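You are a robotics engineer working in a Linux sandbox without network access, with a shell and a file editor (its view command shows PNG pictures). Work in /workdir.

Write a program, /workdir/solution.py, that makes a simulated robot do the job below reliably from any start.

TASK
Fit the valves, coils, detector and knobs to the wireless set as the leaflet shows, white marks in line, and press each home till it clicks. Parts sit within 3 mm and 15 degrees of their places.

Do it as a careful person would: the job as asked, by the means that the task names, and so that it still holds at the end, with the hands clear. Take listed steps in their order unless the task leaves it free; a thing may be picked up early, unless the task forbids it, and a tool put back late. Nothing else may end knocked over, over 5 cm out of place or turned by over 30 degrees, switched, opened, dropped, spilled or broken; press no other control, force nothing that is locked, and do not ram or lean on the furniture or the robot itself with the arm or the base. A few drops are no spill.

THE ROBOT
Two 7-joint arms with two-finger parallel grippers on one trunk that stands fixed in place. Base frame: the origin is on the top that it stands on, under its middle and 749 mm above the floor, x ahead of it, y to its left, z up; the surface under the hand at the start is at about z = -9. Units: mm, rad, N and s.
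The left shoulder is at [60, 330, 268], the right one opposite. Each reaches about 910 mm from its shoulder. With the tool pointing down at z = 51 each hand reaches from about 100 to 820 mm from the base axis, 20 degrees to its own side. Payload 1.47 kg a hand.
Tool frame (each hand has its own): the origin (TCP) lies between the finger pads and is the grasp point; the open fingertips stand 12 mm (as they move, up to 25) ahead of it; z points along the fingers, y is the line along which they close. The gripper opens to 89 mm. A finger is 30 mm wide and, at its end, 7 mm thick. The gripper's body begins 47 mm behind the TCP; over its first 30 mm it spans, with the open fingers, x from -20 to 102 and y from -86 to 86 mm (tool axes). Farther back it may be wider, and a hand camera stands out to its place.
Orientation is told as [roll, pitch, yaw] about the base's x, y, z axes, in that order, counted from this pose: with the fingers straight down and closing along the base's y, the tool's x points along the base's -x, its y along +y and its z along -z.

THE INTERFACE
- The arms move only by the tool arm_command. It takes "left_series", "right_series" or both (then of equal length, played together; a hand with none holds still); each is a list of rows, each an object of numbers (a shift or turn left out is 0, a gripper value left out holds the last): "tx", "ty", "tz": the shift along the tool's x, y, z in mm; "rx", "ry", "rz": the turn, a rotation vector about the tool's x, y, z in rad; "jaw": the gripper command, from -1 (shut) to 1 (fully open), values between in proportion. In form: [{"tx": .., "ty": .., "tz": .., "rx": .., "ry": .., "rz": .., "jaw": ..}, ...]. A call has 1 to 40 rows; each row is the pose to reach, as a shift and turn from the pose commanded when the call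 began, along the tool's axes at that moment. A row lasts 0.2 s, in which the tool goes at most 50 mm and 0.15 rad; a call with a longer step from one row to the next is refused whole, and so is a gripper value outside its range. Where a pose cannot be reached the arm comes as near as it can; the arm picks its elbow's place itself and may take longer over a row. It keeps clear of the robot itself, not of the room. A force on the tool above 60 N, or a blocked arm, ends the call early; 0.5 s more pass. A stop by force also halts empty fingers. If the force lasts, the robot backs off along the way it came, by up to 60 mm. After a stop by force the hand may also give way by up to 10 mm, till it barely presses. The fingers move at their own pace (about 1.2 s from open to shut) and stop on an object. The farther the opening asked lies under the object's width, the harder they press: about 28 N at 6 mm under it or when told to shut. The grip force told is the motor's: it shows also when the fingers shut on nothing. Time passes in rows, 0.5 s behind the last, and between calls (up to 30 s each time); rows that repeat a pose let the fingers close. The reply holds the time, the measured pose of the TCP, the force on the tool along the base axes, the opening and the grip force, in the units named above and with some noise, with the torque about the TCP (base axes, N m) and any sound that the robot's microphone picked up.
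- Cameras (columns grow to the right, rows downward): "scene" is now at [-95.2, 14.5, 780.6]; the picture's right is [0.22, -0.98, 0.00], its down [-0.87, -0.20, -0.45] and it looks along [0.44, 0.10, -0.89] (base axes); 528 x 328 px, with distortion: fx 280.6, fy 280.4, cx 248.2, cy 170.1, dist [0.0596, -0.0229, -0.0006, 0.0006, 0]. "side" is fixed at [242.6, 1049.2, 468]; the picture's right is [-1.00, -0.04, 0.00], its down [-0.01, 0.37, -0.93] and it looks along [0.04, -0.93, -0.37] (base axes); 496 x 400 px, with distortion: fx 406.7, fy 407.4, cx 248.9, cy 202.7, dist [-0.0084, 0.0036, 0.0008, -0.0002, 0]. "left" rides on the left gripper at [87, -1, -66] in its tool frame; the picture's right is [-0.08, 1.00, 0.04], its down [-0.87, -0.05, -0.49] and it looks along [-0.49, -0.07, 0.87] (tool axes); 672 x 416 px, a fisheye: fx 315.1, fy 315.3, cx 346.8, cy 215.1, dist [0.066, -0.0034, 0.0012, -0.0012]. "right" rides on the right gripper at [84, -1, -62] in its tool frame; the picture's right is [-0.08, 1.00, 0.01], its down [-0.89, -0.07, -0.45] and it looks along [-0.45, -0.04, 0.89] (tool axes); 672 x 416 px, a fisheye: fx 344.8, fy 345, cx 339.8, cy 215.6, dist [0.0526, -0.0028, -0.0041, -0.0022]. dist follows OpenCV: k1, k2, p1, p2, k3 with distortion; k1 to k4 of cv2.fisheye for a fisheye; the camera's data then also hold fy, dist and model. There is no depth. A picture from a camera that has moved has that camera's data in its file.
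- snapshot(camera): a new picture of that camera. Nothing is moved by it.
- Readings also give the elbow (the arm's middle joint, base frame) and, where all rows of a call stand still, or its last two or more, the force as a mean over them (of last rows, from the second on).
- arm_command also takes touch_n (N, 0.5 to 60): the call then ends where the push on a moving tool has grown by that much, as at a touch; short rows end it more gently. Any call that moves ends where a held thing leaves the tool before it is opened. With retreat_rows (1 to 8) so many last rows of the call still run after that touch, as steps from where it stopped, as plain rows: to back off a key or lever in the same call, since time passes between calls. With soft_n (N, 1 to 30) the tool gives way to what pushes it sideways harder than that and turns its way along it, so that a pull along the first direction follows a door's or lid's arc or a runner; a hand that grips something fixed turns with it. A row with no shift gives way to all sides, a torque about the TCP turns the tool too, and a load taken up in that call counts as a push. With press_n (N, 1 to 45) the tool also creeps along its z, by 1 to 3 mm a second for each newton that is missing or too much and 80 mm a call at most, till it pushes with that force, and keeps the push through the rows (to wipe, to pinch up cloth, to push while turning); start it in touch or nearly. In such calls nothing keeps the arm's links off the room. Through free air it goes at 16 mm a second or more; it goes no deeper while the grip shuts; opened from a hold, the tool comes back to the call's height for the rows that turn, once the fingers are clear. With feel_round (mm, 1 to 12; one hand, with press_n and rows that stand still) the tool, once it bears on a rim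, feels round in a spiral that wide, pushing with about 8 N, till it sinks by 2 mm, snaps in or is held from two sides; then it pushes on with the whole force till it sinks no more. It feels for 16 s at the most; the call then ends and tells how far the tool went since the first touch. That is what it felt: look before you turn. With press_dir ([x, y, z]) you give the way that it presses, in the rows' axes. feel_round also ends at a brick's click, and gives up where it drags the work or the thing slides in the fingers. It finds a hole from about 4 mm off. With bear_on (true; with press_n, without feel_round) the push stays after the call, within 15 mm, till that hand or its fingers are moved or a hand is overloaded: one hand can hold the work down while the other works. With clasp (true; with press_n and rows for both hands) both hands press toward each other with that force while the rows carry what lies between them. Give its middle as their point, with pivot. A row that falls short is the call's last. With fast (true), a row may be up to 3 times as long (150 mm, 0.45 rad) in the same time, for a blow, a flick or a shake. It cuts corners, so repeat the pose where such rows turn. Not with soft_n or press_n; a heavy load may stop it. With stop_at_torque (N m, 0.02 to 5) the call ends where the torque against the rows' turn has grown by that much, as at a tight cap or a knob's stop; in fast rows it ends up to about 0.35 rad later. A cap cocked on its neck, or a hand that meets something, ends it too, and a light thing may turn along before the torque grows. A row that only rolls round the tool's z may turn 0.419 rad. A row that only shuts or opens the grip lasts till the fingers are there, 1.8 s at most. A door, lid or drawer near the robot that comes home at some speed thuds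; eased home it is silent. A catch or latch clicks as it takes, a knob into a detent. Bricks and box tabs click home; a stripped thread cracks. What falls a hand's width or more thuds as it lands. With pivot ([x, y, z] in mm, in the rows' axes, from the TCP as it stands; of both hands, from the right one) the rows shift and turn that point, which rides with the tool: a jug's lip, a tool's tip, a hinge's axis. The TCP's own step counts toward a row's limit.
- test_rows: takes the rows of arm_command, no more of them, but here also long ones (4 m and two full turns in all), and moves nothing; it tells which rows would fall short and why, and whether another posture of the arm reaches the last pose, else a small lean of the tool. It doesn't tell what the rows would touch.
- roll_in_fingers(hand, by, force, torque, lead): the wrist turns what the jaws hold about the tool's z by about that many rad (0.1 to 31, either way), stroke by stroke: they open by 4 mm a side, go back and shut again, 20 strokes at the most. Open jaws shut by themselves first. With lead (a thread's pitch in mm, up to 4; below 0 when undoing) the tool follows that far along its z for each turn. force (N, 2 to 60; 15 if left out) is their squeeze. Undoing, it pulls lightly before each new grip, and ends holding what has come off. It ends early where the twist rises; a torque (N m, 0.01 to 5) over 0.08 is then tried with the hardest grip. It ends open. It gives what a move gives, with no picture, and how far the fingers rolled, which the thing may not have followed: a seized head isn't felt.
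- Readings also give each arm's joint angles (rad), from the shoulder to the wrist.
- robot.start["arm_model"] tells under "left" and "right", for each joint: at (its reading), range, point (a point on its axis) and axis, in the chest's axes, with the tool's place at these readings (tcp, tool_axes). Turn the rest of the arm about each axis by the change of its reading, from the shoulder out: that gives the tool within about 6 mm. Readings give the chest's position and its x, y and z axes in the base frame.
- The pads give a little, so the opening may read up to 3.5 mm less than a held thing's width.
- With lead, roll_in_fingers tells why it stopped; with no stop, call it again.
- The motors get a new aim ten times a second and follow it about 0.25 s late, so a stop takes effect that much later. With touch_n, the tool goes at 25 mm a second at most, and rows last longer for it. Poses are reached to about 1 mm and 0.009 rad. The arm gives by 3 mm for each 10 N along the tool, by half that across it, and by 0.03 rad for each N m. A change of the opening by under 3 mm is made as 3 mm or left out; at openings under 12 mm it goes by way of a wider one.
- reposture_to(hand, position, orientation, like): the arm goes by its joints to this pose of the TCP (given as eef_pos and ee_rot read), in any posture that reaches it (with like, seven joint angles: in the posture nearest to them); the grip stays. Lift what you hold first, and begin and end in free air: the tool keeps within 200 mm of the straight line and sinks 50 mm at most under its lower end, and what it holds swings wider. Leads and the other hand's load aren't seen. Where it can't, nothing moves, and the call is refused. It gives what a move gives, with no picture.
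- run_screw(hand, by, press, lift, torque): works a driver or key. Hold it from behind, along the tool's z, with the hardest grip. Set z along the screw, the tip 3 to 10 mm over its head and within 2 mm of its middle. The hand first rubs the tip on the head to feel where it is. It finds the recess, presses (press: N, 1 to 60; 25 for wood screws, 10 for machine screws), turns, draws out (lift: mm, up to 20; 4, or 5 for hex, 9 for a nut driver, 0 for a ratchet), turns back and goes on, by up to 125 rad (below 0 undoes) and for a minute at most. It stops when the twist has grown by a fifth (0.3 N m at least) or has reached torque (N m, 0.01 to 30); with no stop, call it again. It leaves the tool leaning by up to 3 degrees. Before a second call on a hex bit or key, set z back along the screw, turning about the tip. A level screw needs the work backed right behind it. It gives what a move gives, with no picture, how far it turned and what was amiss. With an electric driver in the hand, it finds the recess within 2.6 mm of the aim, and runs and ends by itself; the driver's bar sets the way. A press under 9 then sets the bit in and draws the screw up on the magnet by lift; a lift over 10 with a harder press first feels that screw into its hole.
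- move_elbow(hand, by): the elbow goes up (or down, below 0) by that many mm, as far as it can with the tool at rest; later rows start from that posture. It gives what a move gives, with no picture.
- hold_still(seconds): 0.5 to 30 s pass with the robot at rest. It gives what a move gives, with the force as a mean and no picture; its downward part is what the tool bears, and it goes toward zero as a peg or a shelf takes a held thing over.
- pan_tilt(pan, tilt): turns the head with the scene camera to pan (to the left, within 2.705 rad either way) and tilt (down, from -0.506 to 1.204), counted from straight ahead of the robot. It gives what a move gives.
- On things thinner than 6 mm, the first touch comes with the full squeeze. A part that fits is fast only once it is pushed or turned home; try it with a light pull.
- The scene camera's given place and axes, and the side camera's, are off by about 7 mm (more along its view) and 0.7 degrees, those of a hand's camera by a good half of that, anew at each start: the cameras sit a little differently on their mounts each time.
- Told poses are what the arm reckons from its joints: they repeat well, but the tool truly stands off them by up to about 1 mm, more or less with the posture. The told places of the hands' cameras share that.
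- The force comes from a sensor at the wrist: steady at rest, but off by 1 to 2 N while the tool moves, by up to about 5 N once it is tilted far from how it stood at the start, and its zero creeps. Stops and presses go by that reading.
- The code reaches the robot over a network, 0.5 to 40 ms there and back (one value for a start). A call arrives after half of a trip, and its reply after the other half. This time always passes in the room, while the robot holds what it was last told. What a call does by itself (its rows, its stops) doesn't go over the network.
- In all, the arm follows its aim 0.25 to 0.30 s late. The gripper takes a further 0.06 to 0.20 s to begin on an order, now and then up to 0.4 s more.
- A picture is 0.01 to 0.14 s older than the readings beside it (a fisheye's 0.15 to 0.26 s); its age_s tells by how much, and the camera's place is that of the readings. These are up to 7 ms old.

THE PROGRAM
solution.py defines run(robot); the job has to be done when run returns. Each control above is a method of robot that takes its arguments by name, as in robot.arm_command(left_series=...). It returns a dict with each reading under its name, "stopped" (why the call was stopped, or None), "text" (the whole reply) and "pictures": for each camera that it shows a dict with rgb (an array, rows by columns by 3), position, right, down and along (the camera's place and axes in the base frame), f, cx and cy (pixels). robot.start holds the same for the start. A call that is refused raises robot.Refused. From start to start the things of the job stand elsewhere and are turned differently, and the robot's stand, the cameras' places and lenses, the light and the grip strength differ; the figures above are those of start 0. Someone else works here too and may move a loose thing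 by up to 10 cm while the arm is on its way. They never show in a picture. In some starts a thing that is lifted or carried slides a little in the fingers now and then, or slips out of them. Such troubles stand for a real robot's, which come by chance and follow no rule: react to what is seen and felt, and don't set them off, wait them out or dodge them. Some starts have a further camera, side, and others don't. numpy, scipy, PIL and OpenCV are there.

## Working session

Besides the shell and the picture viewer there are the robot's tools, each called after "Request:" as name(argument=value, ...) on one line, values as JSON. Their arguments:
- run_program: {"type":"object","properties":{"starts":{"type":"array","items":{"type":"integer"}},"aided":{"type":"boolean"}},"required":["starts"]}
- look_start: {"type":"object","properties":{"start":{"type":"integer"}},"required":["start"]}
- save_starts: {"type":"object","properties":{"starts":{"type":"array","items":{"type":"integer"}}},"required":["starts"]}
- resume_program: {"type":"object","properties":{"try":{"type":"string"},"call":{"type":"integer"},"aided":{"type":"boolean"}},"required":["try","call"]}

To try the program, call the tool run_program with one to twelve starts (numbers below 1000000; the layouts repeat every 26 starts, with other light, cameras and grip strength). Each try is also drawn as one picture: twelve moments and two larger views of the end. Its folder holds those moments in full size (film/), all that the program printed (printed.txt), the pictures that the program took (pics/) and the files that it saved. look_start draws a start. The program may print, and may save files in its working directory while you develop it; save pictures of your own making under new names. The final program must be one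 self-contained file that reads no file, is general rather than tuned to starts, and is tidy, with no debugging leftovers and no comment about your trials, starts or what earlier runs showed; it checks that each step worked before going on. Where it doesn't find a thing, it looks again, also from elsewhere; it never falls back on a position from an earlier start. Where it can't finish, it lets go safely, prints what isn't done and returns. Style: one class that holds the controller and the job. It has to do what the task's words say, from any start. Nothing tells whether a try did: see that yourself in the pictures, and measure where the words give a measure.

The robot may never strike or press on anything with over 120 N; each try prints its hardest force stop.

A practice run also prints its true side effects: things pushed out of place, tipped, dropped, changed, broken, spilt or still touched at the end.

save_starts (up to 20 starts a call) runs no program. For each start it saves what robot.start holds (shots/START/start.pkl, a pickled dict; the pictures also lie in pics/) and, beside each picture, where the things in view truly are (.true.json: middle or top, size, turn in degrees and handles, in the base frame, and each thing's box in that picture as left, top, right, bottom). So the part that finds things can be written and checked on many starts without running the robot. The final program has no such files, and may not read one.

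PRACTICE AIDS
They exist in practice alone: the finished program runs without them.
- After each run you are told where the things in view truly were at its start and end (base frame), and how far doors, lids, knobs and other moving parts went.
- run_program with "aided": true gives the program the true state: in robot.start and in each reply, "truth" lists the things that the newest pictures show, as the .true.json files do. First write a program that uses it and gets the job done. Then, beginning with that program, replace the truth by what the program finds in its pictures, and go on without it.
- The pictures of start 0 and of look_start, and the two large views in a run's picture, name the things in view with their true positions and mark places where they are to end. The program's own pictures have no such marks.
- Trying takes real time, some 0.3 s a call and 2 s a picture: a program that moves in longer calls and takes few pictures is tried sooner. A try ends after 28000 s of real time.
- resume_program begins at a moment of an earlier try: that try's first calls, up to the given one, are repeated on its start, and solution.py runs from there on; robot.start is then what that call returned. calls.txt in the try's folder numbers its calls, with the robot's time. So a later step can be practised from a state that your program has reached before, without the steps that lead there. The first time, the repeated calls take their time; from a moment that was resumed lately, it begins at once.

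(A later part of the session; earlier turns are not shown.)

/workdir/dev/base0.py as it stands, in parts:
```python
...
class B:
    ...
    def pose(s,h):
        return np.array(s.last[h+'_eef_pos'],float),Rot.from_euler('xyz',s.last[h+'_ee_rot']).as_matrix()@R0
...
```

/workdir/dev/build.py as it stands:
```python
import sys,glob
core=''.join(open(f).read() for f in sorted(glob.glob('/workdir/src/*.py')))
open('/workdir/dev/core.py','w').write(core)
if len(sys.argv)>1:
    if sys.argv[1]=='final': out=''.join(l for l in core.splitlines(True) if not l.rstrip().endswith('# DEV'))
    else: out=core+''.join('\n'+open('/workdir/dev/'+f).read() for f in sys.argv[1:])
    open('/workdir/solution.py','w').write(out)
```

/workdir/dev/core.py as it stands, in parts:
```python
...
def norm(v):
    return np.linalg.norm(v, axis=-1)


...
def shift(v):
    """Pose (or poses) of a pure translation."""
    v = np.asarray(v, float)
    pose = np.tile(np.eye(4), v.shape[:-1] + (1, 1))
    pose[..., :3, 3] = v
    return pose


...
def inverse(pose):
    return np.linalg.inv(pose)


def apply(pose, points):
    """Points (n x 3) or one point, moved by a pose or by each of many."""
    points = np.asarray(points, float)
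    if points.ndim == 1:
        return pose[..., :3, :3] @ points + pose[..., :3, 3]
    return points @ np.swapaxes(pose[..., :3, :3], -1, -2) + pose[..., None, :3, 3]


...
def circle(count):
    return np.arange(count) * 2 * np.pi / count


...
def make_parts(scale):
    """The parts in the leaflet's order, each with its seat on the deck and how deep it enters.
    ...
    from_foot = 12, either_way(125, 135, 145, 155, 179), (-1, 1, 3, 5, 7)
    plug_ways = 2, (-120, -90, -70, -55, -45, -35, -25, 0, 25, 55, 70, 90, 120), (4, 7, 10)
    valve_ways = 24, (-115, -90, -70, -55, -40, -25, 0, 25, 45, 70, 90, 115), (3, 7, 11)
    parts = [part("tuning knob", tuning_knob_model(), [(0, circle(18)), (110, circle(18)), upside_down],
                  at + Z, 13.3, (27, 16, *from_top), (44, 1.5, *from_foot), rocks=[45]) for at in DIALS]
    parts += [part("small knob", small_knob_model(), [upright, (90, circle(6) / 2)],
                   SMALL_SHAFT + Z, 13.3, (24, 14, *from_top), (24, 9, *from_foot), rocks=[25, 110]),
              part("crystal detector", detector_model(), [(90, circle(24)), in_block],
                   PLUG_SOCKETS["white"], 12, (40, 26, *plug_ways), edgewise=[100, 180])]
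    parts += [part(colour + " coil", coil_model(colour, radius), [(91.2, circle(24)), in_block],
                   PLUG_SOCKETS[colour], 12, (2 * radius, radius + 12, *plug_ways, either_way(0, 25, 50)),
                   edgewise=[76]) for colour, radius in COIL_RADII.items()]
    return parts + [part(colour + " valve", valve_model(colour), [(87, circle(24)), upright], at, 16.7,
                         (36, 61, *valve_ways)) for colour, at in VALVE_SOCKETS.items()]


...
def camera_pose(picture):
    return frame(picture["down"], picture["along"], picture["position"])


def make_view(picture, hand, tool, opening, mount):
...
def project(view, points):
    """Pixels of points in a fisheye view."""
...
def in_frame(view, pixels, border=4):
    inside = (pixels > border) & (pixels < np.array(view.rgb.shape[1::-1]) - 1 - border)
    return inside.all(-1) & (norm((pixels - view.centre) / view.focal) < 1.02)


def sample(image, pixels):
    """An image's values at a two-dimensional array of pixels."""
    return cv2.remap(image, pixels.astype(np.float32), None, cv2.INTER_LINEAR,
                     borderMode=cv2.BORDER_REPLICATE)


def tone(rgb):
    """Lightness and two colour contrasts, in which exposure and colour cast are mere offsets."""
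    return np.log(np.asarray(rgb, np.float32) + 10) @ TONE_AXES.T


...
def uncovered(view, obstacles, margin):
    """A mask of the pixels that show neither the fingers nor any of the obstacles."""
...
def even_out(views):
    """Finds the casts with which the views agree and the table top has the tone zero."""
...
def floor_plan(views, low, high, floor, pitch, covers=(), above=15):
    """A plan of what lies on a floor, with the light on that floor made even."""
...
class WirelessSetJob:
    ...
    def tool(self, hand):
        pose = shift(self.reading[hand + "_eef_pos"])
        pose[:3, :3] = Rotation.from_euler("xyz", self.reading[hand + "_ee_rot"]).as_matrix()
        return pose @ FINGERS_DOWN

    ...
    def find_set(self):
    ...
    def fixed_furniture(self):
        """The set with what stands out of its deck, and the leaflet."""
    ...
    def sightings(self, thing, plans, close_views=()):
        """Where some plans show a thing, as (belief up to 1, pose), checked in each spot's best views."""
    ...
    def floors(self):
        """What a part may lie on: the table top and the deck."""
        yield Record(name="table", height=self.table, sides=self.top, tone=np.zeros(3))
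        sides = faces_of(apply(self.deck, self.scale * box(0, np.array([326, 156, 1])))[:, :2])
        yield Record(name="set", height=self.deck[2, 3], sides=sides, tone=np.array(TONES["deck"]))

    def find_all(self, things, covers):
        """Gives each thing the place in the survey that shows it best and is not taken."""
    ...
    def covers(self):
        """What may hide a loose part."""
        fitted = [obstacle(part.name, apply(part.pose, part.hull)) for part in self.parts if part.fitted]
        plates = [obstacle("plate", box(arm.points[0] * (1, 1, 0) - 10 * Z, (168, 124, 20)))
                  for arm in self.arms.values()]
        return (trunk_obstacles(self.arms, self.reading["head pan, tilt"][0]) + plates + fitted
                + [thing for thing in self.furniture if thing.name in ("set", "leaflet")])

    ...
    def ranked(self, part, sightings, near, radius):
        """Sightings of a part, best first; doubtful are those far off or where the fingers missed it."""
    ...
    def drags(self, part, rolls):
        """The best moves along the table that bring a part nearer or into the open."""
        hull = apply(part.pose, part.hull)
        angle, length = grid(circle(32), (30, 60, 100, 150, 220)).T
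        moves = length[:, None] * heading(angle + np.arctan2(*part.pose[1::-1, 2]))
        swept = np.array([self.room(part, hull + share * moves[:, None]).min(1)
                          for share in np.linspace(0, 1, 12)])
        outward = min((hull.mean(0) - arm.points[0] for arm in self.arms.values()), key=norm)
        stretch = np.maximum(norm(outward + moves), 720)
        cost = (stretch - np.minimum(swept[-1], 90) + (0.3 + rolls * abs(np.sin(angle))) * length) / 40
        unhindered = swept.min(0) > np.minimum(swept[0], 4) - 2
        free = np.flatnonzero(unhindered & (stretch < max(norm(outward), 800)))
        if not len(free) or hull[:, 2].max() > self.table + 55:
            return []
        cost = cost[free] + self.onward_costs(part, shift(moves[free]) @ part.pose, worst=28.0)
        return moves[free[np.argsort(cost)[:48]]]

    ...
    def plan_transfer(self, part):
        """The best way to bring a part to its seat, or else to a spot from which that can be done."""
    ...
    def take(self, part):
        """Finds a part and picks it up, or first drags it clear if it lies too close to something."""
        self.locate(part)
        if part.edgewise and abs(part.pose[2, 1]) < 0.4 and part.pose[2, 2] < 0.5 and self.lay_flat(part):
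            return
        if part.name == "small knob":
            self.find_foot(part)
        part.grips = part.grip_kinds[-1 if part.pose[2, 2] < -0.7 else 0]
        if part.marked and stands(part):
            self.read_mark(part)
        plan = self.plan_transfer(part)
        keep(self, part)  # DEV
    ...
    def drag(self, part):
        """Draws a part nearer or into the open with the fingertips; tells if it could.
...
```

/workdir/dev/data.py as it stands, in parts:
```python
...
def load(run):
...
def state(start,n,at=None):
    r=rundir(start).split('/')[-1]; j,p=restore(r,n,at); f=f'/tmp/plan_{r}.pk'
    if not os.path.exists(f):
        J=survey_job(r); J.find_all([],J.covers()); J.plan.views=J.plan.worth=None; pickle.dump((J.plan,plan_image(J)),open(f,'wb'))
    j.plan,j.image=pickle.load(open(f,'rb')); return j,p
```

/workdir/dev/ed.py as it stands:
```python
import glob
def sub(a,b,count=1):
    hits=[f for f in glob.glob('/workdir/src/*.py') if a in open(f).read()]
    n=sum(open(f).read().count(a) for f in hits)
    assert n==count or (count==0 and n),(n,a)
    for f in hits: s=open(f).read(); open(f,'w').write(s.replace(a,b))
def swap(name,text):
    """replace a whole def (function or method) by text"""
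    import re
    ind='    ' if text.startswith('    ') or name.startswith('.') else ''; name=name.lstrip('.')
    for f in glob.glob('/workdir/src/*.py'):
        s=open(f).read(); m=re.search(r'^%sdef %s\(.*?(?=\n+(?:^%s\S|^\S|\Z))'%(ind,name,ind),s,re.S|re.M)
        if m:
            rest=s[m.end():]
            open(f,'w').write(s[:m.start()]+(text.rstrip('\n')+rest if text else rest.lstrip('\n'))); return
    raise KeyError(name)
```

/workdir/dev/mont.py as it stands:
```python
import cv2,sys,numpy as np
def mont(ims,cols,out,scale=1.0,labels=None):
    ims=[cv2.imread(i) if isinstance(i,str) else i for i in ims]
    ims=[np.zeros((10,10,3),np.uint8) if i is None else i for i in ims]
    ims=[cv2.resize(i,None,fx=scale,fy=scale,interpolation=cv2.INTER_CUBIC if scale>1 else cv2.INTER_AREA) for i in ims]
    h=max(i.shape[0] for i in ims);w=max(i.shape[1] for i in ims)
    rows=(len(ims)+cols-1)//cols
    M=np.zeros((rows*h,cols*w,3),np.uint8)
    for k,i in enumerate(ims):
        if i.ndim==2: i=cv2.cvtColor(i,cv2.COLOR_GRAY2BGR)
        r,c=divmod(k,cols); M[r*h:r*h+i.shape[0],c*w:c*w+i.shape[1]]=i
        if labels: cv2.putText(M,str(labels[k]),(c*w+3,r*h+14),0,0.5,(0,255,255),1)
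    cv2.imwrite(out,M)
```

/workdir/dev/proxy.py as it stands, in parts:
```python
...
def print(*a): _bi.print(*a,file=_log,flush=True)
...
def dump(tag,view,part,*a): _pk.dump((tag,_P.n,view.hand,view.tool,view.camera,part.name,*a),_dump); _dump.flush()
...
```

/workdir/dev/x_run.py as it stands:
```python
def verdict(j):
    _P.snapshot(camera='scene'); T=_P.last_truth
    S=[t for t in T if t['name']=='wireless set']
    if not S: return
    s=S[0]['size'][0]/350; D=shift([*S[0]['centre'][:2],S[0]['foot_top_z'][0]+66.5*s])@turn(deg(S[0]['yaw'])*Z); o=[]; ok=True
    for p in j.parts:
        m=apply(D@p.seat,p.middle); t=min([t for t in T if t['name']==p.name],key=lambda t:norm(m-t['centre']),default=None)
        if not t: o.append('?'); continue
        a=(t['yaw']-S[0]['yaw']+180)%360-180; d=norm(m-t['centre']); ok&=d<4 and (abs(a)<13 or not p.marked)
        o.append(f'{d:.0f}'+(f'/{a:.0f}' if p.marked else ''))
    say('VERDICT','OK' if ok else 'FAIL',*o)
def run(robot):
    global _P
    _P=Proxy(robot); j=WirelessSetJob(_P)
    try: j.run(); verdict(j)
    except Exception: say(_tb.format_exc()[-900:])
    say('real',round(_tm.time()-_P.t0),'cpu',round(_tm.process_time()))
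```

```bash
cd /workdir; sed -n '/^def settle(/,$p' src/b2_vision.py
```

```text
def settle(views, model, pose, obstacles):
    """Fits a thing that rests as in a pose, but may be shifted and turned."""
    return fit(views, model, pose, (8, 8, 0.05, 5e-4, 5e-4, 0.3), (11, 7, 4, 3, 2), obstacles)


def settle_askew(views, part, pose, floor, obstacles):
    """As settle, unless the views plainly show that the part leans or lies on something."""
    best, middle = settle(views, part.model, pose, obstacles), apply(pose, part.middle)
    nearer = views[0].camera[:3, 3] - middle
    to_beat = best[1] + 0.1
    for lift, lean in itertools.product((2, 13), np.r_[[0 * Z], 0.3 * heading(circle(5))]):
        guess = shift(lift * nearer / nearer[2]) @ turn(lean, middle) @ pose
        found = fit(views, part.model, guess, (6, 6, 6, 0.15, 0.15, 0.2), (9, 6, 4, 3, 2), obstacles)
        if found[1] > to_beat and -2.5 < apply(found[0], part.hull)[:, 2].min() - floor.height < 30:
            best, to_beat = found, found[1]
    return best


def pose_in_hand(view, part, grip):
    """The pose of a held part: close to its grip, unless it has plainly slid or swung in the fingers."""
    was, pads = view.tool @ grip, (tip_ahead(part.grips.width) - 8) * Z
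    sight = frame(view.tool[:3, 1], apply(was, part.middle) - view.camera[:3, 3], 0)
    best, share = fit([view], part.model, was, (0.25, 0.5, 0.01, 0.001, 0.001, 0.002), (6, 4, 4),
                      axes=sight[:3, :3], least=90)
    first = share  # DEV
    to_beat = max(share + 0.25, 0.7 if part.name == "tuning knob" else 0.6)
    slides = np.r_[grid((0, -6, 6), (0, -6, 6, -12), (0, -0.25, 0.25, -0.5, 0.5), [0]),
                   grid([0], (0, 6), (0, -0.2, 0.2), (-0.15, 0.15))]
    for x, z, swing, skew in slides if share < 0.7 else ():
        guess = view.tool @ shift((x, 0, z)) @ turn(swing * Y + skew * np.cross(grip[:3, 2], Y), pads) @ grip
        pose, share = fit([view], part.model, guess, (1.5, 0.5, 1.5, 0.02, 0.05, 0.02), (12, 8, 5, 4),
                          axes=view.tool[:3, :3], least=90)
        share -= np.dot((0.01, 0.15), apart(pose, was, part.grips.waist * Z))
        if share > to_beat:
            best, to_beat = pose, share
    print("in hand", first, "SLID" * bool(to_beat > max(first + 0.25, 0.7 if part.name == 'tuning knob' else 0.6)), to_beat)  # DEV
    return best


def calibrate(views, mounts, deck, scale, reaches):
    """Fits the deck's pose, the set's scale and the cameras' mounts to views of the set."""
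    spread = np.r_[20, 20, 20, 1e-5, 1e-5, 0.1, 0.05, np.tile([3, 3, 3, 0.006, 0.006, 0.006], 2),
                   np.full(3 * len(views), 0.5)]
    so_far, mounts = np.zeros(len(spread)), dict(mounts)
    for reach in reaches:
        model, rows, found = scaled(set_model(), scale), [], []
        for index, view in enumerate(views):
            own, mount = slice(19 + 3 * index, 22 + 3 * index), 7 + 6 * HANDS.index(view.hand)
            view.camera = shift(so_far[own]) @ view.tool @ mounts[view.hand]
            found.append(edges(view, model, deck, reach))
            block = np.zeros((len(found[-1].gaps), len(spread)))
            block[:, :6] = twist_rows(found[-1], deck[:3, 3], np.eye(3))
            block[:, 6] = (found[-1].slopes * (found[-1].points - deck[:3, 3])).sum(1)
            block[:, mount:mount + 6] = -twist_rows(found[-1], view.camera[:3, 3], view.camera[:3, :3])
            block[:, own] = -found[-1].slopes
            rows.append(block)
        gaps, clear = np.concatenate([(some.gaps, some.clear) for some in found], 1)
        step = robust_step(np.concatenate(rows), gaps, clear, reach, spread, so_far)
        deck, scale = shift(step[:3]) @ turn(step[3:6], deck[:3, 3]) @ deck, scale * (1 + step[6])
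        for hand, change in zip(HANDS, step[7:19].reshape(2, 6)):
            mounts[hand] = mounts[hand] @ shift(change[:3]) @ turn(change[3:])
        so_far += step
    return mounts, deck, scale, np.mean(clear * (abs(gaps) < 1.2))


def has_colour(views, piece, pose):
    """Whether the hue of a strongly coloured piece is to be seen at its place."""
    wanted = np.array(TONES[piece.material][1:])
    points = apply(pose, 0.8 * piece.points + 0.2 * piece.points.mean(0))[None]
    seen = [np.median(tone(sample(view.rgb, project(view, points)))[0] - view.cast, 0)[1:]
            for view in views]
    return norm(wanted) < 0.5 or (seen @ unit(wanted) / (norm(seen) + 0.03)).max() > 0.78


def mark_angle(views, part, pose, scale):
    """How far a part is turned about its axis from a pose, by its white mark, and how plainly."""
    if part.kind == "valve":
        spots, facing = grid([0], [-14.9], np.arange(13, 29, 2.5)), -Y
    else:
        spots, facing = np.r_[grid([0], [5, 7, 9], [24]), grid([0], [15.5, 18, 20.5], [6])], Z
    angles = circle(180)
    poses = pose @ turn(np.outer(angles, Z))
    whiter = unit(np.subtract(TONES["white"], TONES[part.model[0].material]))
    total, count = np.zeros(180), np.full(180, 2.0)
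    for view in views:
        eye = view.camera[:3, 3]
        lines = [apply(poses, scale * spots + x * X) for x in (0, -3, 3)]
        middle, *sides = [tone(sample(view.rgb, project(view, line))) @ whiter for line in lines]
        seen = (unit(eye - lines[0]) * (poses[:, None, :3, :3] @ facing)).sum(2) > 0.25
        seen &= in_frame(view, project(view, lines[0]))
        for faces in [finger.faces for finger in view.fingers] + [part.model[1].faces @ inverse(pose)]:
            seen &= ~hidden_by(faces, eye, lines[0].reshape(-1, 3)).reshape(seen.shape)
        total += (seen * (middle - np.maximum(*sides))).sum(1)
        count += seen.sum(1)
    return angles[(total / count).argmax()], (total / count).max()


def shows_hole(view, pose):
    """Whether the foot of a knob in this pose has a dark hole in its middle."""
    rings = apply(pose, lathe([(1.5, 0), (7, 0)])).reshape(2, -1, 3)
    middle, rim = tone(sample(view.rgb, project(view, rings)))[..., 0]
    print("hole", np.percentile(rim, 30) - middle.min())  # DEV
    return np.percentile(rim, 30) - middle.min() > 0.25


def shared_features(views):
    """The places of print and other patterns that two of the views show."""
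    sift, matcher = cv2.SIFT_create(1200, contrastThreshold=0.02), cv2.BFMatcher(crossCheck=True)
    seen, places = [], []
    for view in views:
        grey = np.uint8(np.clip(view.rgb.mean(2) * 150 / np.exp(view.cast[0] / 0.9), 0, 255))
        keys, looks = sift.detectAndCompute(grey, np.uint8(uncovered(view, [], 4)))
        if len(keys) > 1:
            seen.append((view.camera[:3, 3], rays_through(view, cv2.KeyPoint_convert(keys)), looks))
    for (eye, rays, looks), (other_eye, other_rays, other_looks) in itertools.combinations(seen, 2):
        i, j = np.array([(m.queryIdx, m.trainIdx) for m in matcher.match(looks, other_looks)]).T
        across = np.cross(rays[i], other_rays[j])
        depth = (np.cross(other_eye - eye, other_rays[j]) * across).sum(1) / (norm(across) ** 2 + 1e-9)
        meet = (abs(unit(across) @ (other_eye - eye)) < 1.5) & (norm(across) > 0.15) & (depth > 80)
        places.append(eye + rays[i][meet] * depth[meet, None])
    return np.concatenate(places)


def leaflet_shape(features, table):
    """The wedge that the leaflet's stand fills, from the features that lie on its leaning board."""
    points, lean = features[abs(features[:, 2] - table - 165) < 135] - table * Z, np.tan(deg(30))
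    backs = heading(circle(720))
    depths = np.round((backs @ points.T - lean * points[:, 2]) / 5)
    counts = [np.unique(row, return_counts=True) for row in depths]
    best = np.argmax([count.max(initial=0) for _, count in counts])
    if counts[best][1].max(initial=0) < 40:
        return None
    depth = counts[best][0][counts[best][1].argmax()]
    stand = frame(backs[best], Z, table * Z)
    board = points[abs(depths[best] - depth) <= 1] @ stand[:3, :3]
    board = board[abs(board[:, 0] - np.percentile(board[:, 0], (2, 98)).mean()) < 240]
    left, right = np.sort(board[:, 0])[[8, -9]]
    width = max(right - left + 32, 750 - (right - left))
    wedge = [(x, y, z) for x in (-width / 2, width / 2)
             for y, z in ((0, 0), (300 * lean, 300), (205, 300), (205, 0))]
    return apply(stand @ shift(((left + right) / 2, np.median(board[:, 1] - lean * board[:, 2]), 0)), wedge)
```

```bash
cd /workdir/dev; cat > tmp.py <<'E'
from ed import *
sub("edgewise=[100, 180]","edgewise=[57, 100, 180]")
sub("part.pose[2, 2] < 0.5 and self.lay_flat","part.pose[2, 2] < 0.7 and self.lay_flat")
sub("self.table + 55:","self.table + 62:")
E
python3 tmp.py; python3 build.py proxy.py x_run.py; cat > tmp.py <<'E'
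from data import *
import json
def V(n):
    f=glob.glob(f'/workdir/runs/033_start442/pics/{n}_*.png')[0]
    p=json.load(open(f[:-3]+'json')); im=cv2.imread(f); p['rgb']=im[...,::-1]
    h='left' if 'left' in f else 'right'
    v=make_view(p,h,camera_pose(p)@inverse(j.told_mount[h]),20,j.told_mount[h]); return v
j,p=state(416,150)
print(j.deck[:3,3],j.scale,j.table)
j.mount=dict(j.told_mount)
fs=sorted(int(os.path.basename(f).split('_')[0]) for f in glob.glob('/workdir/runs/033_start442/pics/*.png'))
j.views=[V('%03d'%n) for n in fs if 9<n<102]; even_out(j.views); print(j.find_set(),j.deck[:3,3],j.scale,j.table)
j.furniture=j.fixed_furniture(); j.parts=make_parts(j.scale); j.find_all(j.parts,j.covers())
p=j.parts[3]; p.astray=True
for pair,near in [((333,336),(290,130,70)),((340,343),(290,130,70)),((1001,1007),(149,117,18)),((1137,1142),(149,117,18)),((748,752),(149,117,18))]:
    vs=[V(n) for n in pair]; near=np.array(near,float)
    for v in vs:
        v.camera=v.tool@j.mount[v.hand]
        pixels = project(v, j.plan.points[::3, ::3])
        bare = (j.plan.seen & (norm(j.plan.tones) < 0.1))[::3, ::3] & in_frame(v, pixels)
        bare &= sample(uncovered(v, j.furniture, 3), pixels) > 0.9
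        v.cast = np.median(tone(sample(v.rgb, pixels))[bare], 0)
    p.pose=None; R=300 if pair[0]==340 else 170
    pl=floor_plan(vs[:1],near-R,near+R,next(j.floors()),2.5,j.covers())
    f=j.ranked(p,j.sightings(p,[pl],vs),near,R)
    print(pair,[(round(b,2),apply(q,p.middle).round(),q[2,:3].round(2)) for b,q in f[:2]])
p.pose=f[0][1]; j.plan.views=None;j.views=[]; j.robot=None
pickle.dump(j,open('/tmp/j442.pk','wb'))
E
OMP_NUM_THREADS=1 python3 tmp.py
```

```text
[313.15  72.87  58.74] 1.0134673323407077 -8.907702729705527
True [314.02  72.56  58.71] 1.0138433301194871 -9.010627124869089
spot crystal detector [(np.float64(0.03), 103, np.float64(0.49)), (np.float64(0.01), 139, np.float64(0.89)), (np.float64(-0.06), 121, np.float64(-0.95))]
(333, 336) [(np.float64(0.03), array([196., 111.,  32.]), array([-0.87, -0.07,  0.49])), (np.float64(0.01), array([160., 116.,  23.]), array([ 0.45, -0.02,  0.89]))]
spot crystal detector [(np.float64(0.05), 158, np.float64(0.11)), (np.float64(0.01), 167, np.float64(-0.0)), (np.float64(-0.04), 144, np.float64(-1.0))]
(340, 343) [(np.float64(0.05), array([331., 268.,   5.]), array([-0.01,  0.99,  0.11])), (np.float64(0.01), array([367., 261.,   0.]), array([ 0.,  1., -0.]))]
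spot crystal detector [(np.float64(0.66), 0, np.float64(0.54)), (np.float64(0.18), 10, np.float64(0.22)), (np.float64(0.15), 4, np.float64(0.12))]
(1001, 1007) [(np.float64(0.66), array([149., 117.,  18.]), array([-0.84,  0.  ,  0.54])), (np.float64(0.18), array([142., 122.,  23.]), array([-0.98, -0.  ,  0.22]))]
spot crystal detector [(np.float64(0.61), 0, np.float64(0.54)), (np.float64(0.21), 10, np.float64(0.21)), (np.float64(0.07), 18, np.float64(1.0))]
(1137, 1142) [(np.float64(0.61), array([149., 117.,  18.]), array([-0.84, -0.  ,  0.54])), (np.float64(0.21), array([142., 123.,  21.]), array([-0.98,  0.04,  0.21]))]
spot crystal detector [(np.float64(0.58), 1, np.float64(0.54)), (np.float64(0.11), 15, np.float64(-0.17)), (np.float64(0.04), 20, np.float64(1.0))]
(748, 752) [(np.float64(0.58), array([149., 117.,  18.]), array([-0.84, -0.  ,  0.54])), (np.float64(0.11), array([140., 128.,  15.]), array([-0.98, -0.  , -0.17]))]
```

```bash
cd /workdir/dev; grep -n "edgewise=\[" ../src/*.py | cut -c1-160; cat > t442.py <<'E'
from data import *
import json
j=pickle.load(open('/tmp/j442.pk','rb'))
def V(n):
    f=glob.glob(f'/workdir/runs/033_start442/pics/{n}_*.png')[0]
    p=json.load(open(f[:-3]+'json')); im=cv2.imread(f); p['rgb']=im[...,::-1]
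    h='left' if 'left' in f else 'right'
    v=make_view(p,h,camera_pose(p)@inverse(j.told_mount[h]),49,j.mount[h]); return v
fs=sorted(int(os.path.basename(f).split('_')[0]) for f in glob.glob('/workdir/runs/033_start442/pics/*.png'))
p=j.parts[3]; true=p.pose.copy()
for q in j.parts[:3]: q.fitted=True; q.pose=j.deck@q.seat
print([n for n in fs if 350<n<500])
for lo,hi in (358,428),(440,488):
    j.views=[V(n) for n in fs if lo<n<hi][-16:]; even_out(j.views)
    p.pose=None; p.dbg=[]; t=time.time(); j.find_all([p],j.covers()); print(time.time()-t,[(round(b,2),m.round(),k) for b,m,k in p.dbg[:4]])
E
OMP_NUM_THREADS=1 python3 t442.py; sed -n '/^def plan_view/,/^def edges/p' ../src/b2_vision.py
```

```text
../src/b1_things.py:106:                  edgewise=[resting(hull, tilt, circle(18), axis=Y) for tilt in edgewise], **more)
../src/b1_things.py:198:                   PLUG_SOCKETS["white"], 12, (40, 26, *plug_ways), edgewise=[57, 100, 180])]
../src/b1_things.py:201:                   edgewise=[76]) for colour, radius in COIL_RADII.items()]
[354, 357, 361, 364, 367, 370, 373, 376, 379, 382, 388, 391, 394, 398, 402, 406, 410, 413, 417, 420, 424, 427, 434, 437, 440, 443, 446, 449, 454, 458, 461, 464, 467, 470, 473, 477, 480, 484, 487, 493, 497]
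7.797514200210571 [(np.float64(0.55), array([149., 117.,  18.]), False), (np.float64(0.18), array([316., 274.,   0.]), False), (np.float64(0.18), array([415., 375.,  15.]), False), (np.float64(0.17), array([ 343., -127.,   18.]), False)]
7.445899486541748 [(np.float64(0.22), array([148., 100.,  15.]), True), (np.float64(0.21), array([352., 265.,   0.]), False), (np.float64(0.18), array([406., 250.,   0.]), False), (np.float64(0.18), array([154., 107.,  18.]), False)]
def plan_view(views, low, high, height, pitch, obstacles=()):
    """The tones of a level plane, each spot from the views that look most steeply down on it."""
    axes = [np.arange(low[i], high[i], pitch) for i in (0, 1)]
    points = grid(*axes, [height]).reshape(len(axes[0]), -1, 3)
    layers = np.zeros((len(views), *points.shape), np.float16)
    worth = layers[..., 0].copy()
    for index, view in enumerate(views):
        pixels = project(view, points)
        seen = in_frame(view, pixels) * sample(uncovered(view, list(obstacles), 3), pixels)
        central = 1 - 0.3 * norm((pixels - view.centre) / view.focal) ** 2
        layers[index] = tone(sample(view.rgb, pixels)) - view.cast
        worth[index] = seen * central * unit(view.camera[:3, 3] - points)[..., 2] ** 2
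    return Record(views=views, points=points, pitch=pitch, layers=layers, worth=worth,
                  tones=fused(layers, worth))


def fused(layers, worth):
    """For each spot the median of its three best layers, or the best if there are fewer, or 0."""
    order = np.argsort(-worth, 0)[:3]
    order = np.where(np.take_along_axis(worth, order, 0) > 0.3, order, order[0])
    tones = np.median(np.float32(np.take_along_axis(layers, order[..., None], 0)), 0)
    return tones * (worth.max(0) > 0.1)[..., None]


def even_out(views):
    """Finds the casts with which the views agree and the table top has the tone zero."""
    plan = plan_view(views, (0, -700), (900, 700), 0, 15)
    rows, differences = [np.ones(len(views))], [np.zeros(3)]
    for i, j in itertools.combinations(range(len(views)), 2):
        both = (plan.worth[i] > 0.3) & (plan.worth[j] > 0.3)
        if both.sum() > 50:
            rows.append(np.sqrt(both.sum()) * np.subtract(*np.eye(len(views))[[i, j]]))
            differences.append(rows[-1][i] * np.median((plan.layers[i] - plan.layers[j])[both], 0))
    casts = np.linalg.lstsq(rows, differences, rcond=None)[0]
    near = (abs(plan.points - 320 * X) < 300).all(2)
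    tones = fused(plan.layers - casts[:, None, None], plan.worth)[near]
    alike = norm(tones - tones[:, None]) < 0.06
    table = tones[alike[alike.sum(1).argmax()]].mean(0)
    for view, cast in zip(views, casts):
        view.cast = view.cast + cast + table


def table_top(plan):
    """The sides of the table top: they lie round the largest stretch that has its tone."""
    plain = (norm(plan.tones * (0.15, 1, 1)) < 0.11) & (plan.worth.max(0) > 0.1)
    plain = cv2.morphologyEx(np.uint8(plain), cv2.MORPH_OPEN, np.ones((3, 3)))
    _, labels, stats, _ = cv2.connectedComponentsWithStats(plain)
    areas = np.r_[0, stats[1:, cv2.CC_STAT_AREA]]
    return faces_of(plan.points[areas[labels] > 0.1 * areas.max()][:, :2])


def on_floor(plan):
    """The spots of a plan that are searched: on the deck also what overhangs it, but no pale stretches."""
    beyond = distance_to(plan.floor.sides, plan.points[..., :2])
    if plan.floor.name == "table":
        return beyond < 5
    pale = np.uint8((plan.tones[..., 0] > -0.25) & (norm(plan.tones[..., 1:]) < 0.25))
    stretches = cv2.morphologyEx(pale, cv2.MORPH_OPEN, np.ones((7, 7))) | pale & (beyond > 5)
    return (beyond < 35) & (cv2.dilate(stretches, np.ones((5, 5))) & pale == 0)


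def floor_plan(views, low, high, floor, pitch, covers=(), above=15):
    """A plan of what lies on a floor, with the light on that floor made even."""
    covers = [cover for cover in covers if cover.name != floor.name]
    plan = plan_view(views, low, high, floor.height + above, pitch, covers)
    plan.floor, plan.covers, plan.layers = floor, covers, None
    plan.way = unit(plan.points.mean((0, 1)) - views[0].camera[:3, 3]) if len(views) == 1 else -Z
    plan.seen = (plan.worth.max(0) > 0.1) & on_floor(plan)
    tones = raw = plan.tones - np.float32(floor.tone)
    for slack in (0.4, 0.25, 0.15, 0.12):
        bare = np.float32(plan.seen * np.exp(-norm(tones / (slack, 0.1, 0.1)) ** 2))[..., None]
        sums = np.dstack([bare * raw, bare])
        for _ in range(3):
            sums = cv2.blur(sums, (int(80 / pitch) | 1,) * 2)
        tones = raw - sums[..., :3] / (sums[..., 3:] + 1e-4)
    plan.tones = tones * plan.seen[..., None]
    return plan


def template(model, pose, pitch, way, ground):
    """A model and its shadow, seen along a way on the plane z = 0: tones against a ground, and weights."""
    pieces = [(apply(pose, piece.points), piece.material) for piece in model]
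    pieces.sort(key=lambda piece: (piece[1] != "glass", piece[1] not in ("mirror", "metal"),
                                   -piece[0].mean(0) @ way))
    flats = [(points - points[:, 2:] * way / way[2])[:, 1::-1] * 3 / pitch for points, _ in pieces]
    half = (abs(np.concatenate(flats)).max(0) / 3 + 10 / pitch).astype(int) + 1
    canvas = np.zeros((*(6 * half[::-1] + 3), 4), np.float32)
    for flat, (_, material) in zip(flats, pieces):
        corners = (flat + 3 * half + 1).round().astype(np.int32)
        cv2.fillConvexPoly(canvas, cv2.convexHull(corners), (*np.subtract(TONES[material], ground), 1))
    canvas[..., 0] -= 0.8 * (1 - canvas[..., 3]) * cv2.GaussianBlur(canvas[..., 3], (0, 0), 24 / pitch)
    canvas = cv2.GaussianBlur(canvas, (0, 0), 2.2)[1::3, 1::3]
    tones, cover = canvas[..., :3], canvas[..., 3]
    rim = cv2.dilate(cover, cv2.getStructuringElement(cv2.MORPH_ELLIPSE, (int(18 / pitch) | 1,) * 2))
    weight = (cover + rim) / (cover + rim).sum()
    tones[..., 0] -= (weight * tones[..., 0]).sum()
    return tones, weight


def matches(plan, model, poses):
    """Yields the places in a plan for a model in any of the poses, best first, as (score up to 1, pose)."""
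    def swept(layer, kernel):
        return cv2.filter2D(layer, -1, kernel, borderType=cv2.BORDER_CONSTANT)

    image = cv2.GaussianBlur(np.float32(plan.tones), (0, 0), 0.6)
    squares = (image ** 2).sum(2)
    best, which = np.full(image.shape[:2], -1, np.float32), np.zeros(image.shape[:2], int)
    for index, pose in enumerate(shift(-plan.points[0, 0] * Z) @ poses):
        tones, weight = template(model, pose, plan.pitch, plan.way, plan.floor.tone)
        common = sum(swept(image[..., i], weight * tones[..., i]) for i in range(3))
        contrast = swept(squares, weight) - swept(image[..., 0], weight) ** 2
        score = 2 * common / (contrast + (weight * norm(tones) ** 2).sum())
        which[score > best], best = index, np.maximum(score, best)
    while best.max() > 0.2:
        spot = np.unravel_index(best.argmax(), best.shape)
        yield float(best[spot]), shift(plan.points[spot] * (1, 1, 0)) @ poses[which[spot]]
        best[norm(plan.points - plan.points[spot]) < 0.5 * plan.pitch * min(weight.shape)] = -1


def outline(view, model, pose, obstacles, shortest):
    """Visible points on the outlines of a model's pieces, their tangents and their pieces."""
    eye = apply(inverse(pose), view.camera[:3, 3])
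    rows = [np.zeros((0, 7))]
    for index, piece in enumerate(model):
        if not piece.edged:
            continue
        rays = piece.points - eye
        local = rays @ frame(view.camera[:3, 1] @ pose[:3, :3], rays.mean(0), 0)[:3, :3]
        flat = local[:, :2] / local[:, 2:] * view.focal
        ring = cv2.convexHull(flat.astype(np.float32), returnPoints=False)[:, 0]
        ring = np.r_[ring, ring[0]]
        arc = np.r_[0, np.cumsum(norm(np.diff(flat[ring], axis=0)))]
        if arc[-1] > shortest:
            count = int(np.clip(arc[-1] / 3, 6, 80))
            at = np.interp((np.arange(count) + 0.5) * arc[-1] / count, arc, np.arange(len(arc)))
            a, b = piece.points[ring[at.astype(int)]], piece.points[ring[at.astype(int) + 1]]
            rows.append(np.c_[a + (b - a) * (at % 1)[:, None], unit(b - a), np.full(count, index)])
    rows = np.concatenate(rows)
    rows = rows[in_frame(view, project(view, apply(pose, rows[:, :3])))]
    for index, piece in enumerate(model):
        if piece.faces is not None:
            rows = rows[(rows[:, 6] == index) | ~hidden_by(piece.faces, eye, rows[:, :3])]
    for thing in view.fingers + list(obstacles):
        rows = rows[~hidden_by(thing.faces @ pose, eye, rows[:, :3])]
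    return apply(pose, rows[:, :3]), rows[:, 3:6] @ pose[:3, :3].T, rows[:, 6].astype(int)


def edges(view, model, pose, reach, obstacles=()):
```

```bash
cd /workdir/dev; cat > tmp.py <<'E'
from data import *
j=pickle.load(open('/tmp/j442.pk','rb'))
p=j.parts[3]
for q in j.parts[:3]: q.fitted=True; q.pose=j.deck@q.seat
class Go(Exception): pass
def stop(*a,**k): raise Go(a)
j.set_jaw=stop
for name in 'lay_flat','drag':
    t=time.time()
    try: print(name,getattr(j,name)(p))
    except Go as e: print(name,'goes',e)
    print(time.time()-t)
pl=j.plan_transfer(p); print(pl.cost,pl.taking)
# 444
j,p=state(418,150)
print(j.deck[:3,3],np.degrees(np.arctan2(j.deck[1,0],j.deck[0,0])),j.scale,j.table)
for q in j.parts[:2]: q.fitted=True; q.pose=j.deck@q.seat
p=j.parts[2]; print(p.pose.round(2))
p.pose=shift(np.r_[160,283,0]-apply(p.pose,p.middle)*(1,1,0))@p.pose
j.set_jaw=stop
print(j.plan_transfer(p).cost)
D=j.drags(p,abs(p.pose[2,2])<.7); print(len(D),D[:8])
try: print(j.drag(p))
except Go as e: print('goes',e)
im=j.image.copy()
def px(p): return tuple(int(v) for v in ((700-p[1])/2,(900-p[0])/2))
cv2.circle(im,px((160,283)),6,(0,0,255),1)
cv2.imwrite('/workdir/v/a.png',cv2.resize(im[200:,80:450],None,fx=3,fy=3))
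E
OMP_NUM_THREADS=1 python3 tmp.py
```

```text
lay_flat False
0.08296036720275879
drag goes ('left', 0)
6.027261734008789
inf infTraceback (most recent call last):
  File "/workdir/dev/tmp.py", line 15, in <module>
    j,p=state(418,150)
        ~~~~~^^^^^^^^^
  File "/workdir/dev/data.py", line 113, in state
    r=rundir(start).split('/')[-1]; j,p=restore(r,n,at); f=f'/tmp/plan_{r}.pk'
      ~~~~~~^^^^^^^
  File "/workdir/dev/data.py", line 70, in rundir
    def rundir(s): return sorted(glob.glob(f'/workdir/runs/{s}' if '_' in str(s) else f'/workdir/runs/*_start{s}'))[-1]
                          ~~~~~~~~~~~~~~~~~~~~~~~~~~~~~~~~~~~~~~~~~~~~~~~~~~~~~~~~~~~~~~~~~~~~~~~~~~~~~~~~~~~~~~~~~^^^^
IndexError: list index out of range
```

View /workdir/v/a.png

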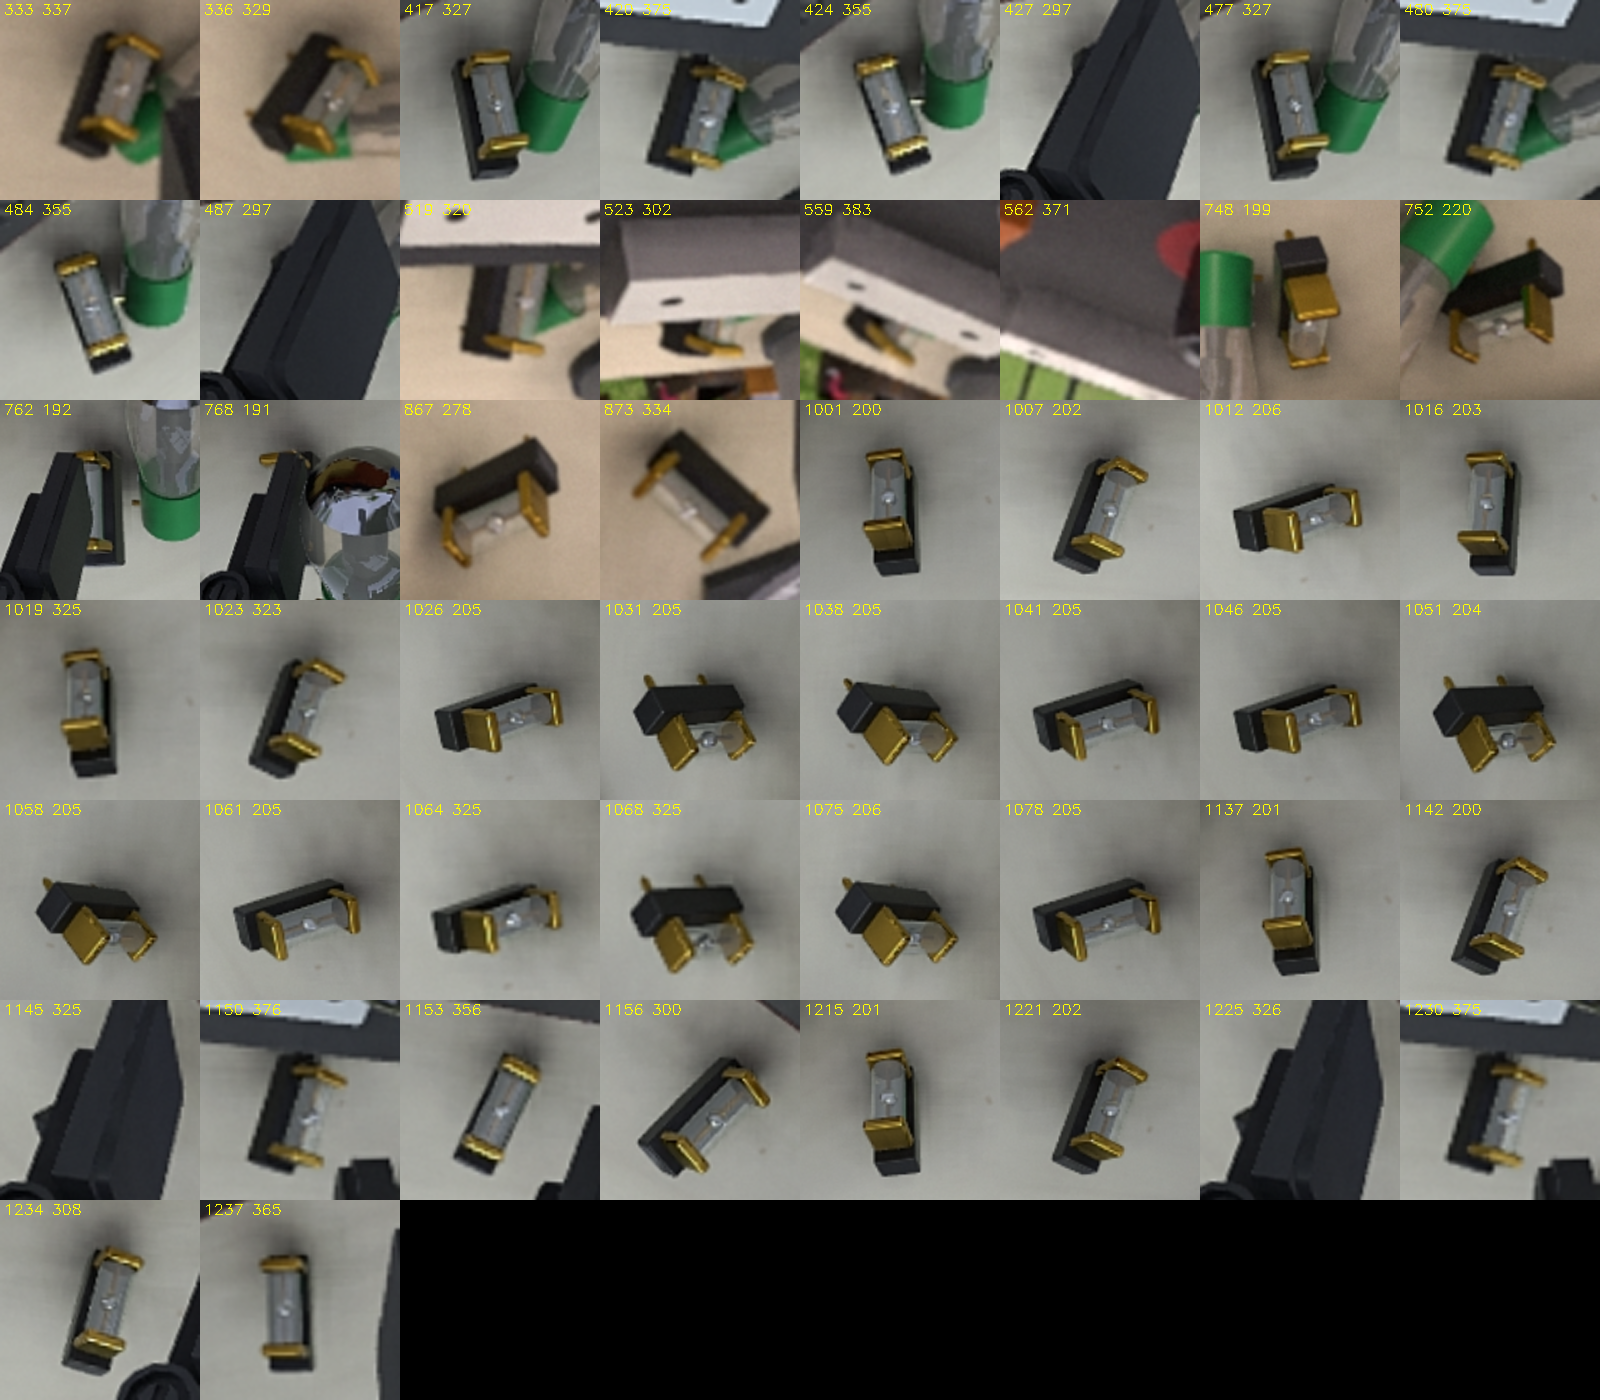

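```bash
cd /workdir/dev; python3 - <<'E'
import glob,collections
d=collections.defaultdict(list)
for f in sorted(glob.glob('/workdir/runs/*/dump.pk')):
    r=f.split('/')[-2]; d[int(r.split('start')[1])%26].append(r)
for k in sorted(d): print(k,d[k][-3:])
E
```

```text
0 ['020_start208', '024_start286', '027_start416']
1 ['024_start287', '027_start417', '028_start417']
2 ['024_start288', '026_start366', '026_start392']
3 ['024_start289', '027_start419', '028_start419']
4 ['017_start186', '024_start290', '027_start420']
5 ['020_start213', '024_start291', '027_start421']
6 ['023_start266', '025_start344', '026_start370']
7 ['013_start137', '024_start293', '027_start423']
8 ['023_start268', '024_start294', '027_start424']
9 ['016_start165', '024_start295', '027_start425']
10 ['023_start296', '025_start348', '026_start374']
11 ['024_start297', '027_start427', '028_start427']
12 ['020_start220', '024_start298', '027_start428']
13 ['021_start247', '025_start351', '027_start429']
14 ['016_start170', '025_start352', '027_start430']
15 ['030_start431', '031_start431', '032_start431']
16 ['023_start276', '025_start354', '028_start432']
17 ['026_start381', '026_start407', '028_start433']
18 ['017_start200', '025_start356', '028_start434']
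19 ['023_start305', '024_start331', '028_start435']
20 ['016_start176', '025_start358', '028_start436']
21 ['023_start281', '025_start359', '028_start437']
22 ['023_start282', '025_start360', '028_start438']
23 ['026_start387', '026_start413', '028_start439']
24 ['023_start284', '026_start362', '026_start388']
25 ['021_start233', '026_start363']
```

```bash
cd /workdir/dev; cat > tmp.py <<'E'
from data import *
class Go(Exception): pass
def stop(*a,**k): raise Go(a)
j,p=state(392,150)
print(j.deck[:3,3],np.degrees(np.arctan2(j.deck[1,0],j.deck[0,0])),j.scale,j.table)
for q in j.parts[:2]: q.fitted=True; q.pose=j.deck@q.seat
p=j.parts[2]; print(p.pose.round(2))
p.pose=shift(np.r_[160,283,0]-apply(p.pose,p.middle)*(1,1,0))@p.pose
j.set_jaw=stop
print(j.plan_transfer(p).cost)
D=j.drags(p,abs(p.pose[2,2])<.7); print(len(D),D[:8])
try: print(j.drag(p))
except Go as e: print('goes',e)
im=j.image.copy()
def px(p): return tuple(int(v) for v in ((700-p[1])/2,(900-p[0])/2))
cv2.circle(im,px((160,283)),6,(0,0,255),1)
fs=sorted(glob.glob('/workdir/runs/033_start444/pics/*.png'),key=lambda f:int(os.path.basename(f).split('_')[0]))
fs=[f for f in fs if 215<int(os.path.basename(f).split('_')[0])<365][:14]
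mont([cv2.resize(im[230:438,100:436],None,fx=2,fy=2)]+fs,3,'/workdir/v/a.png',0.8,['']+[os.path.basename(f) for f in fs])
E
OMP_NUM_THREADS=1 python3 tmp.py
```

```text
[295.89 174.38  61.86] -79.92606921112994 0.9562851310334075 -2.032775649911571
[[  1.    -0.03  -0.   150.39]
 [  0.03   1.     0.   193.92]
 [  0.    -0.     1.    -2.03]
 [  0.     0.     0.     1.  ]]
inf
48 [[ -16.16 -149.13    0.  ]
 [ -23.69 -218.72    0.  ]
 [  13.25 -149.41    0.  ]
 [ -44.94 -143.11    0.  ]
 [  19.43 -219.14    0.  ]
 [ -61.81  211.14    0.  ]
 [   5.3   -59.77    0.  ]
 [ -48.    -87.73    0.  ]]
False
```

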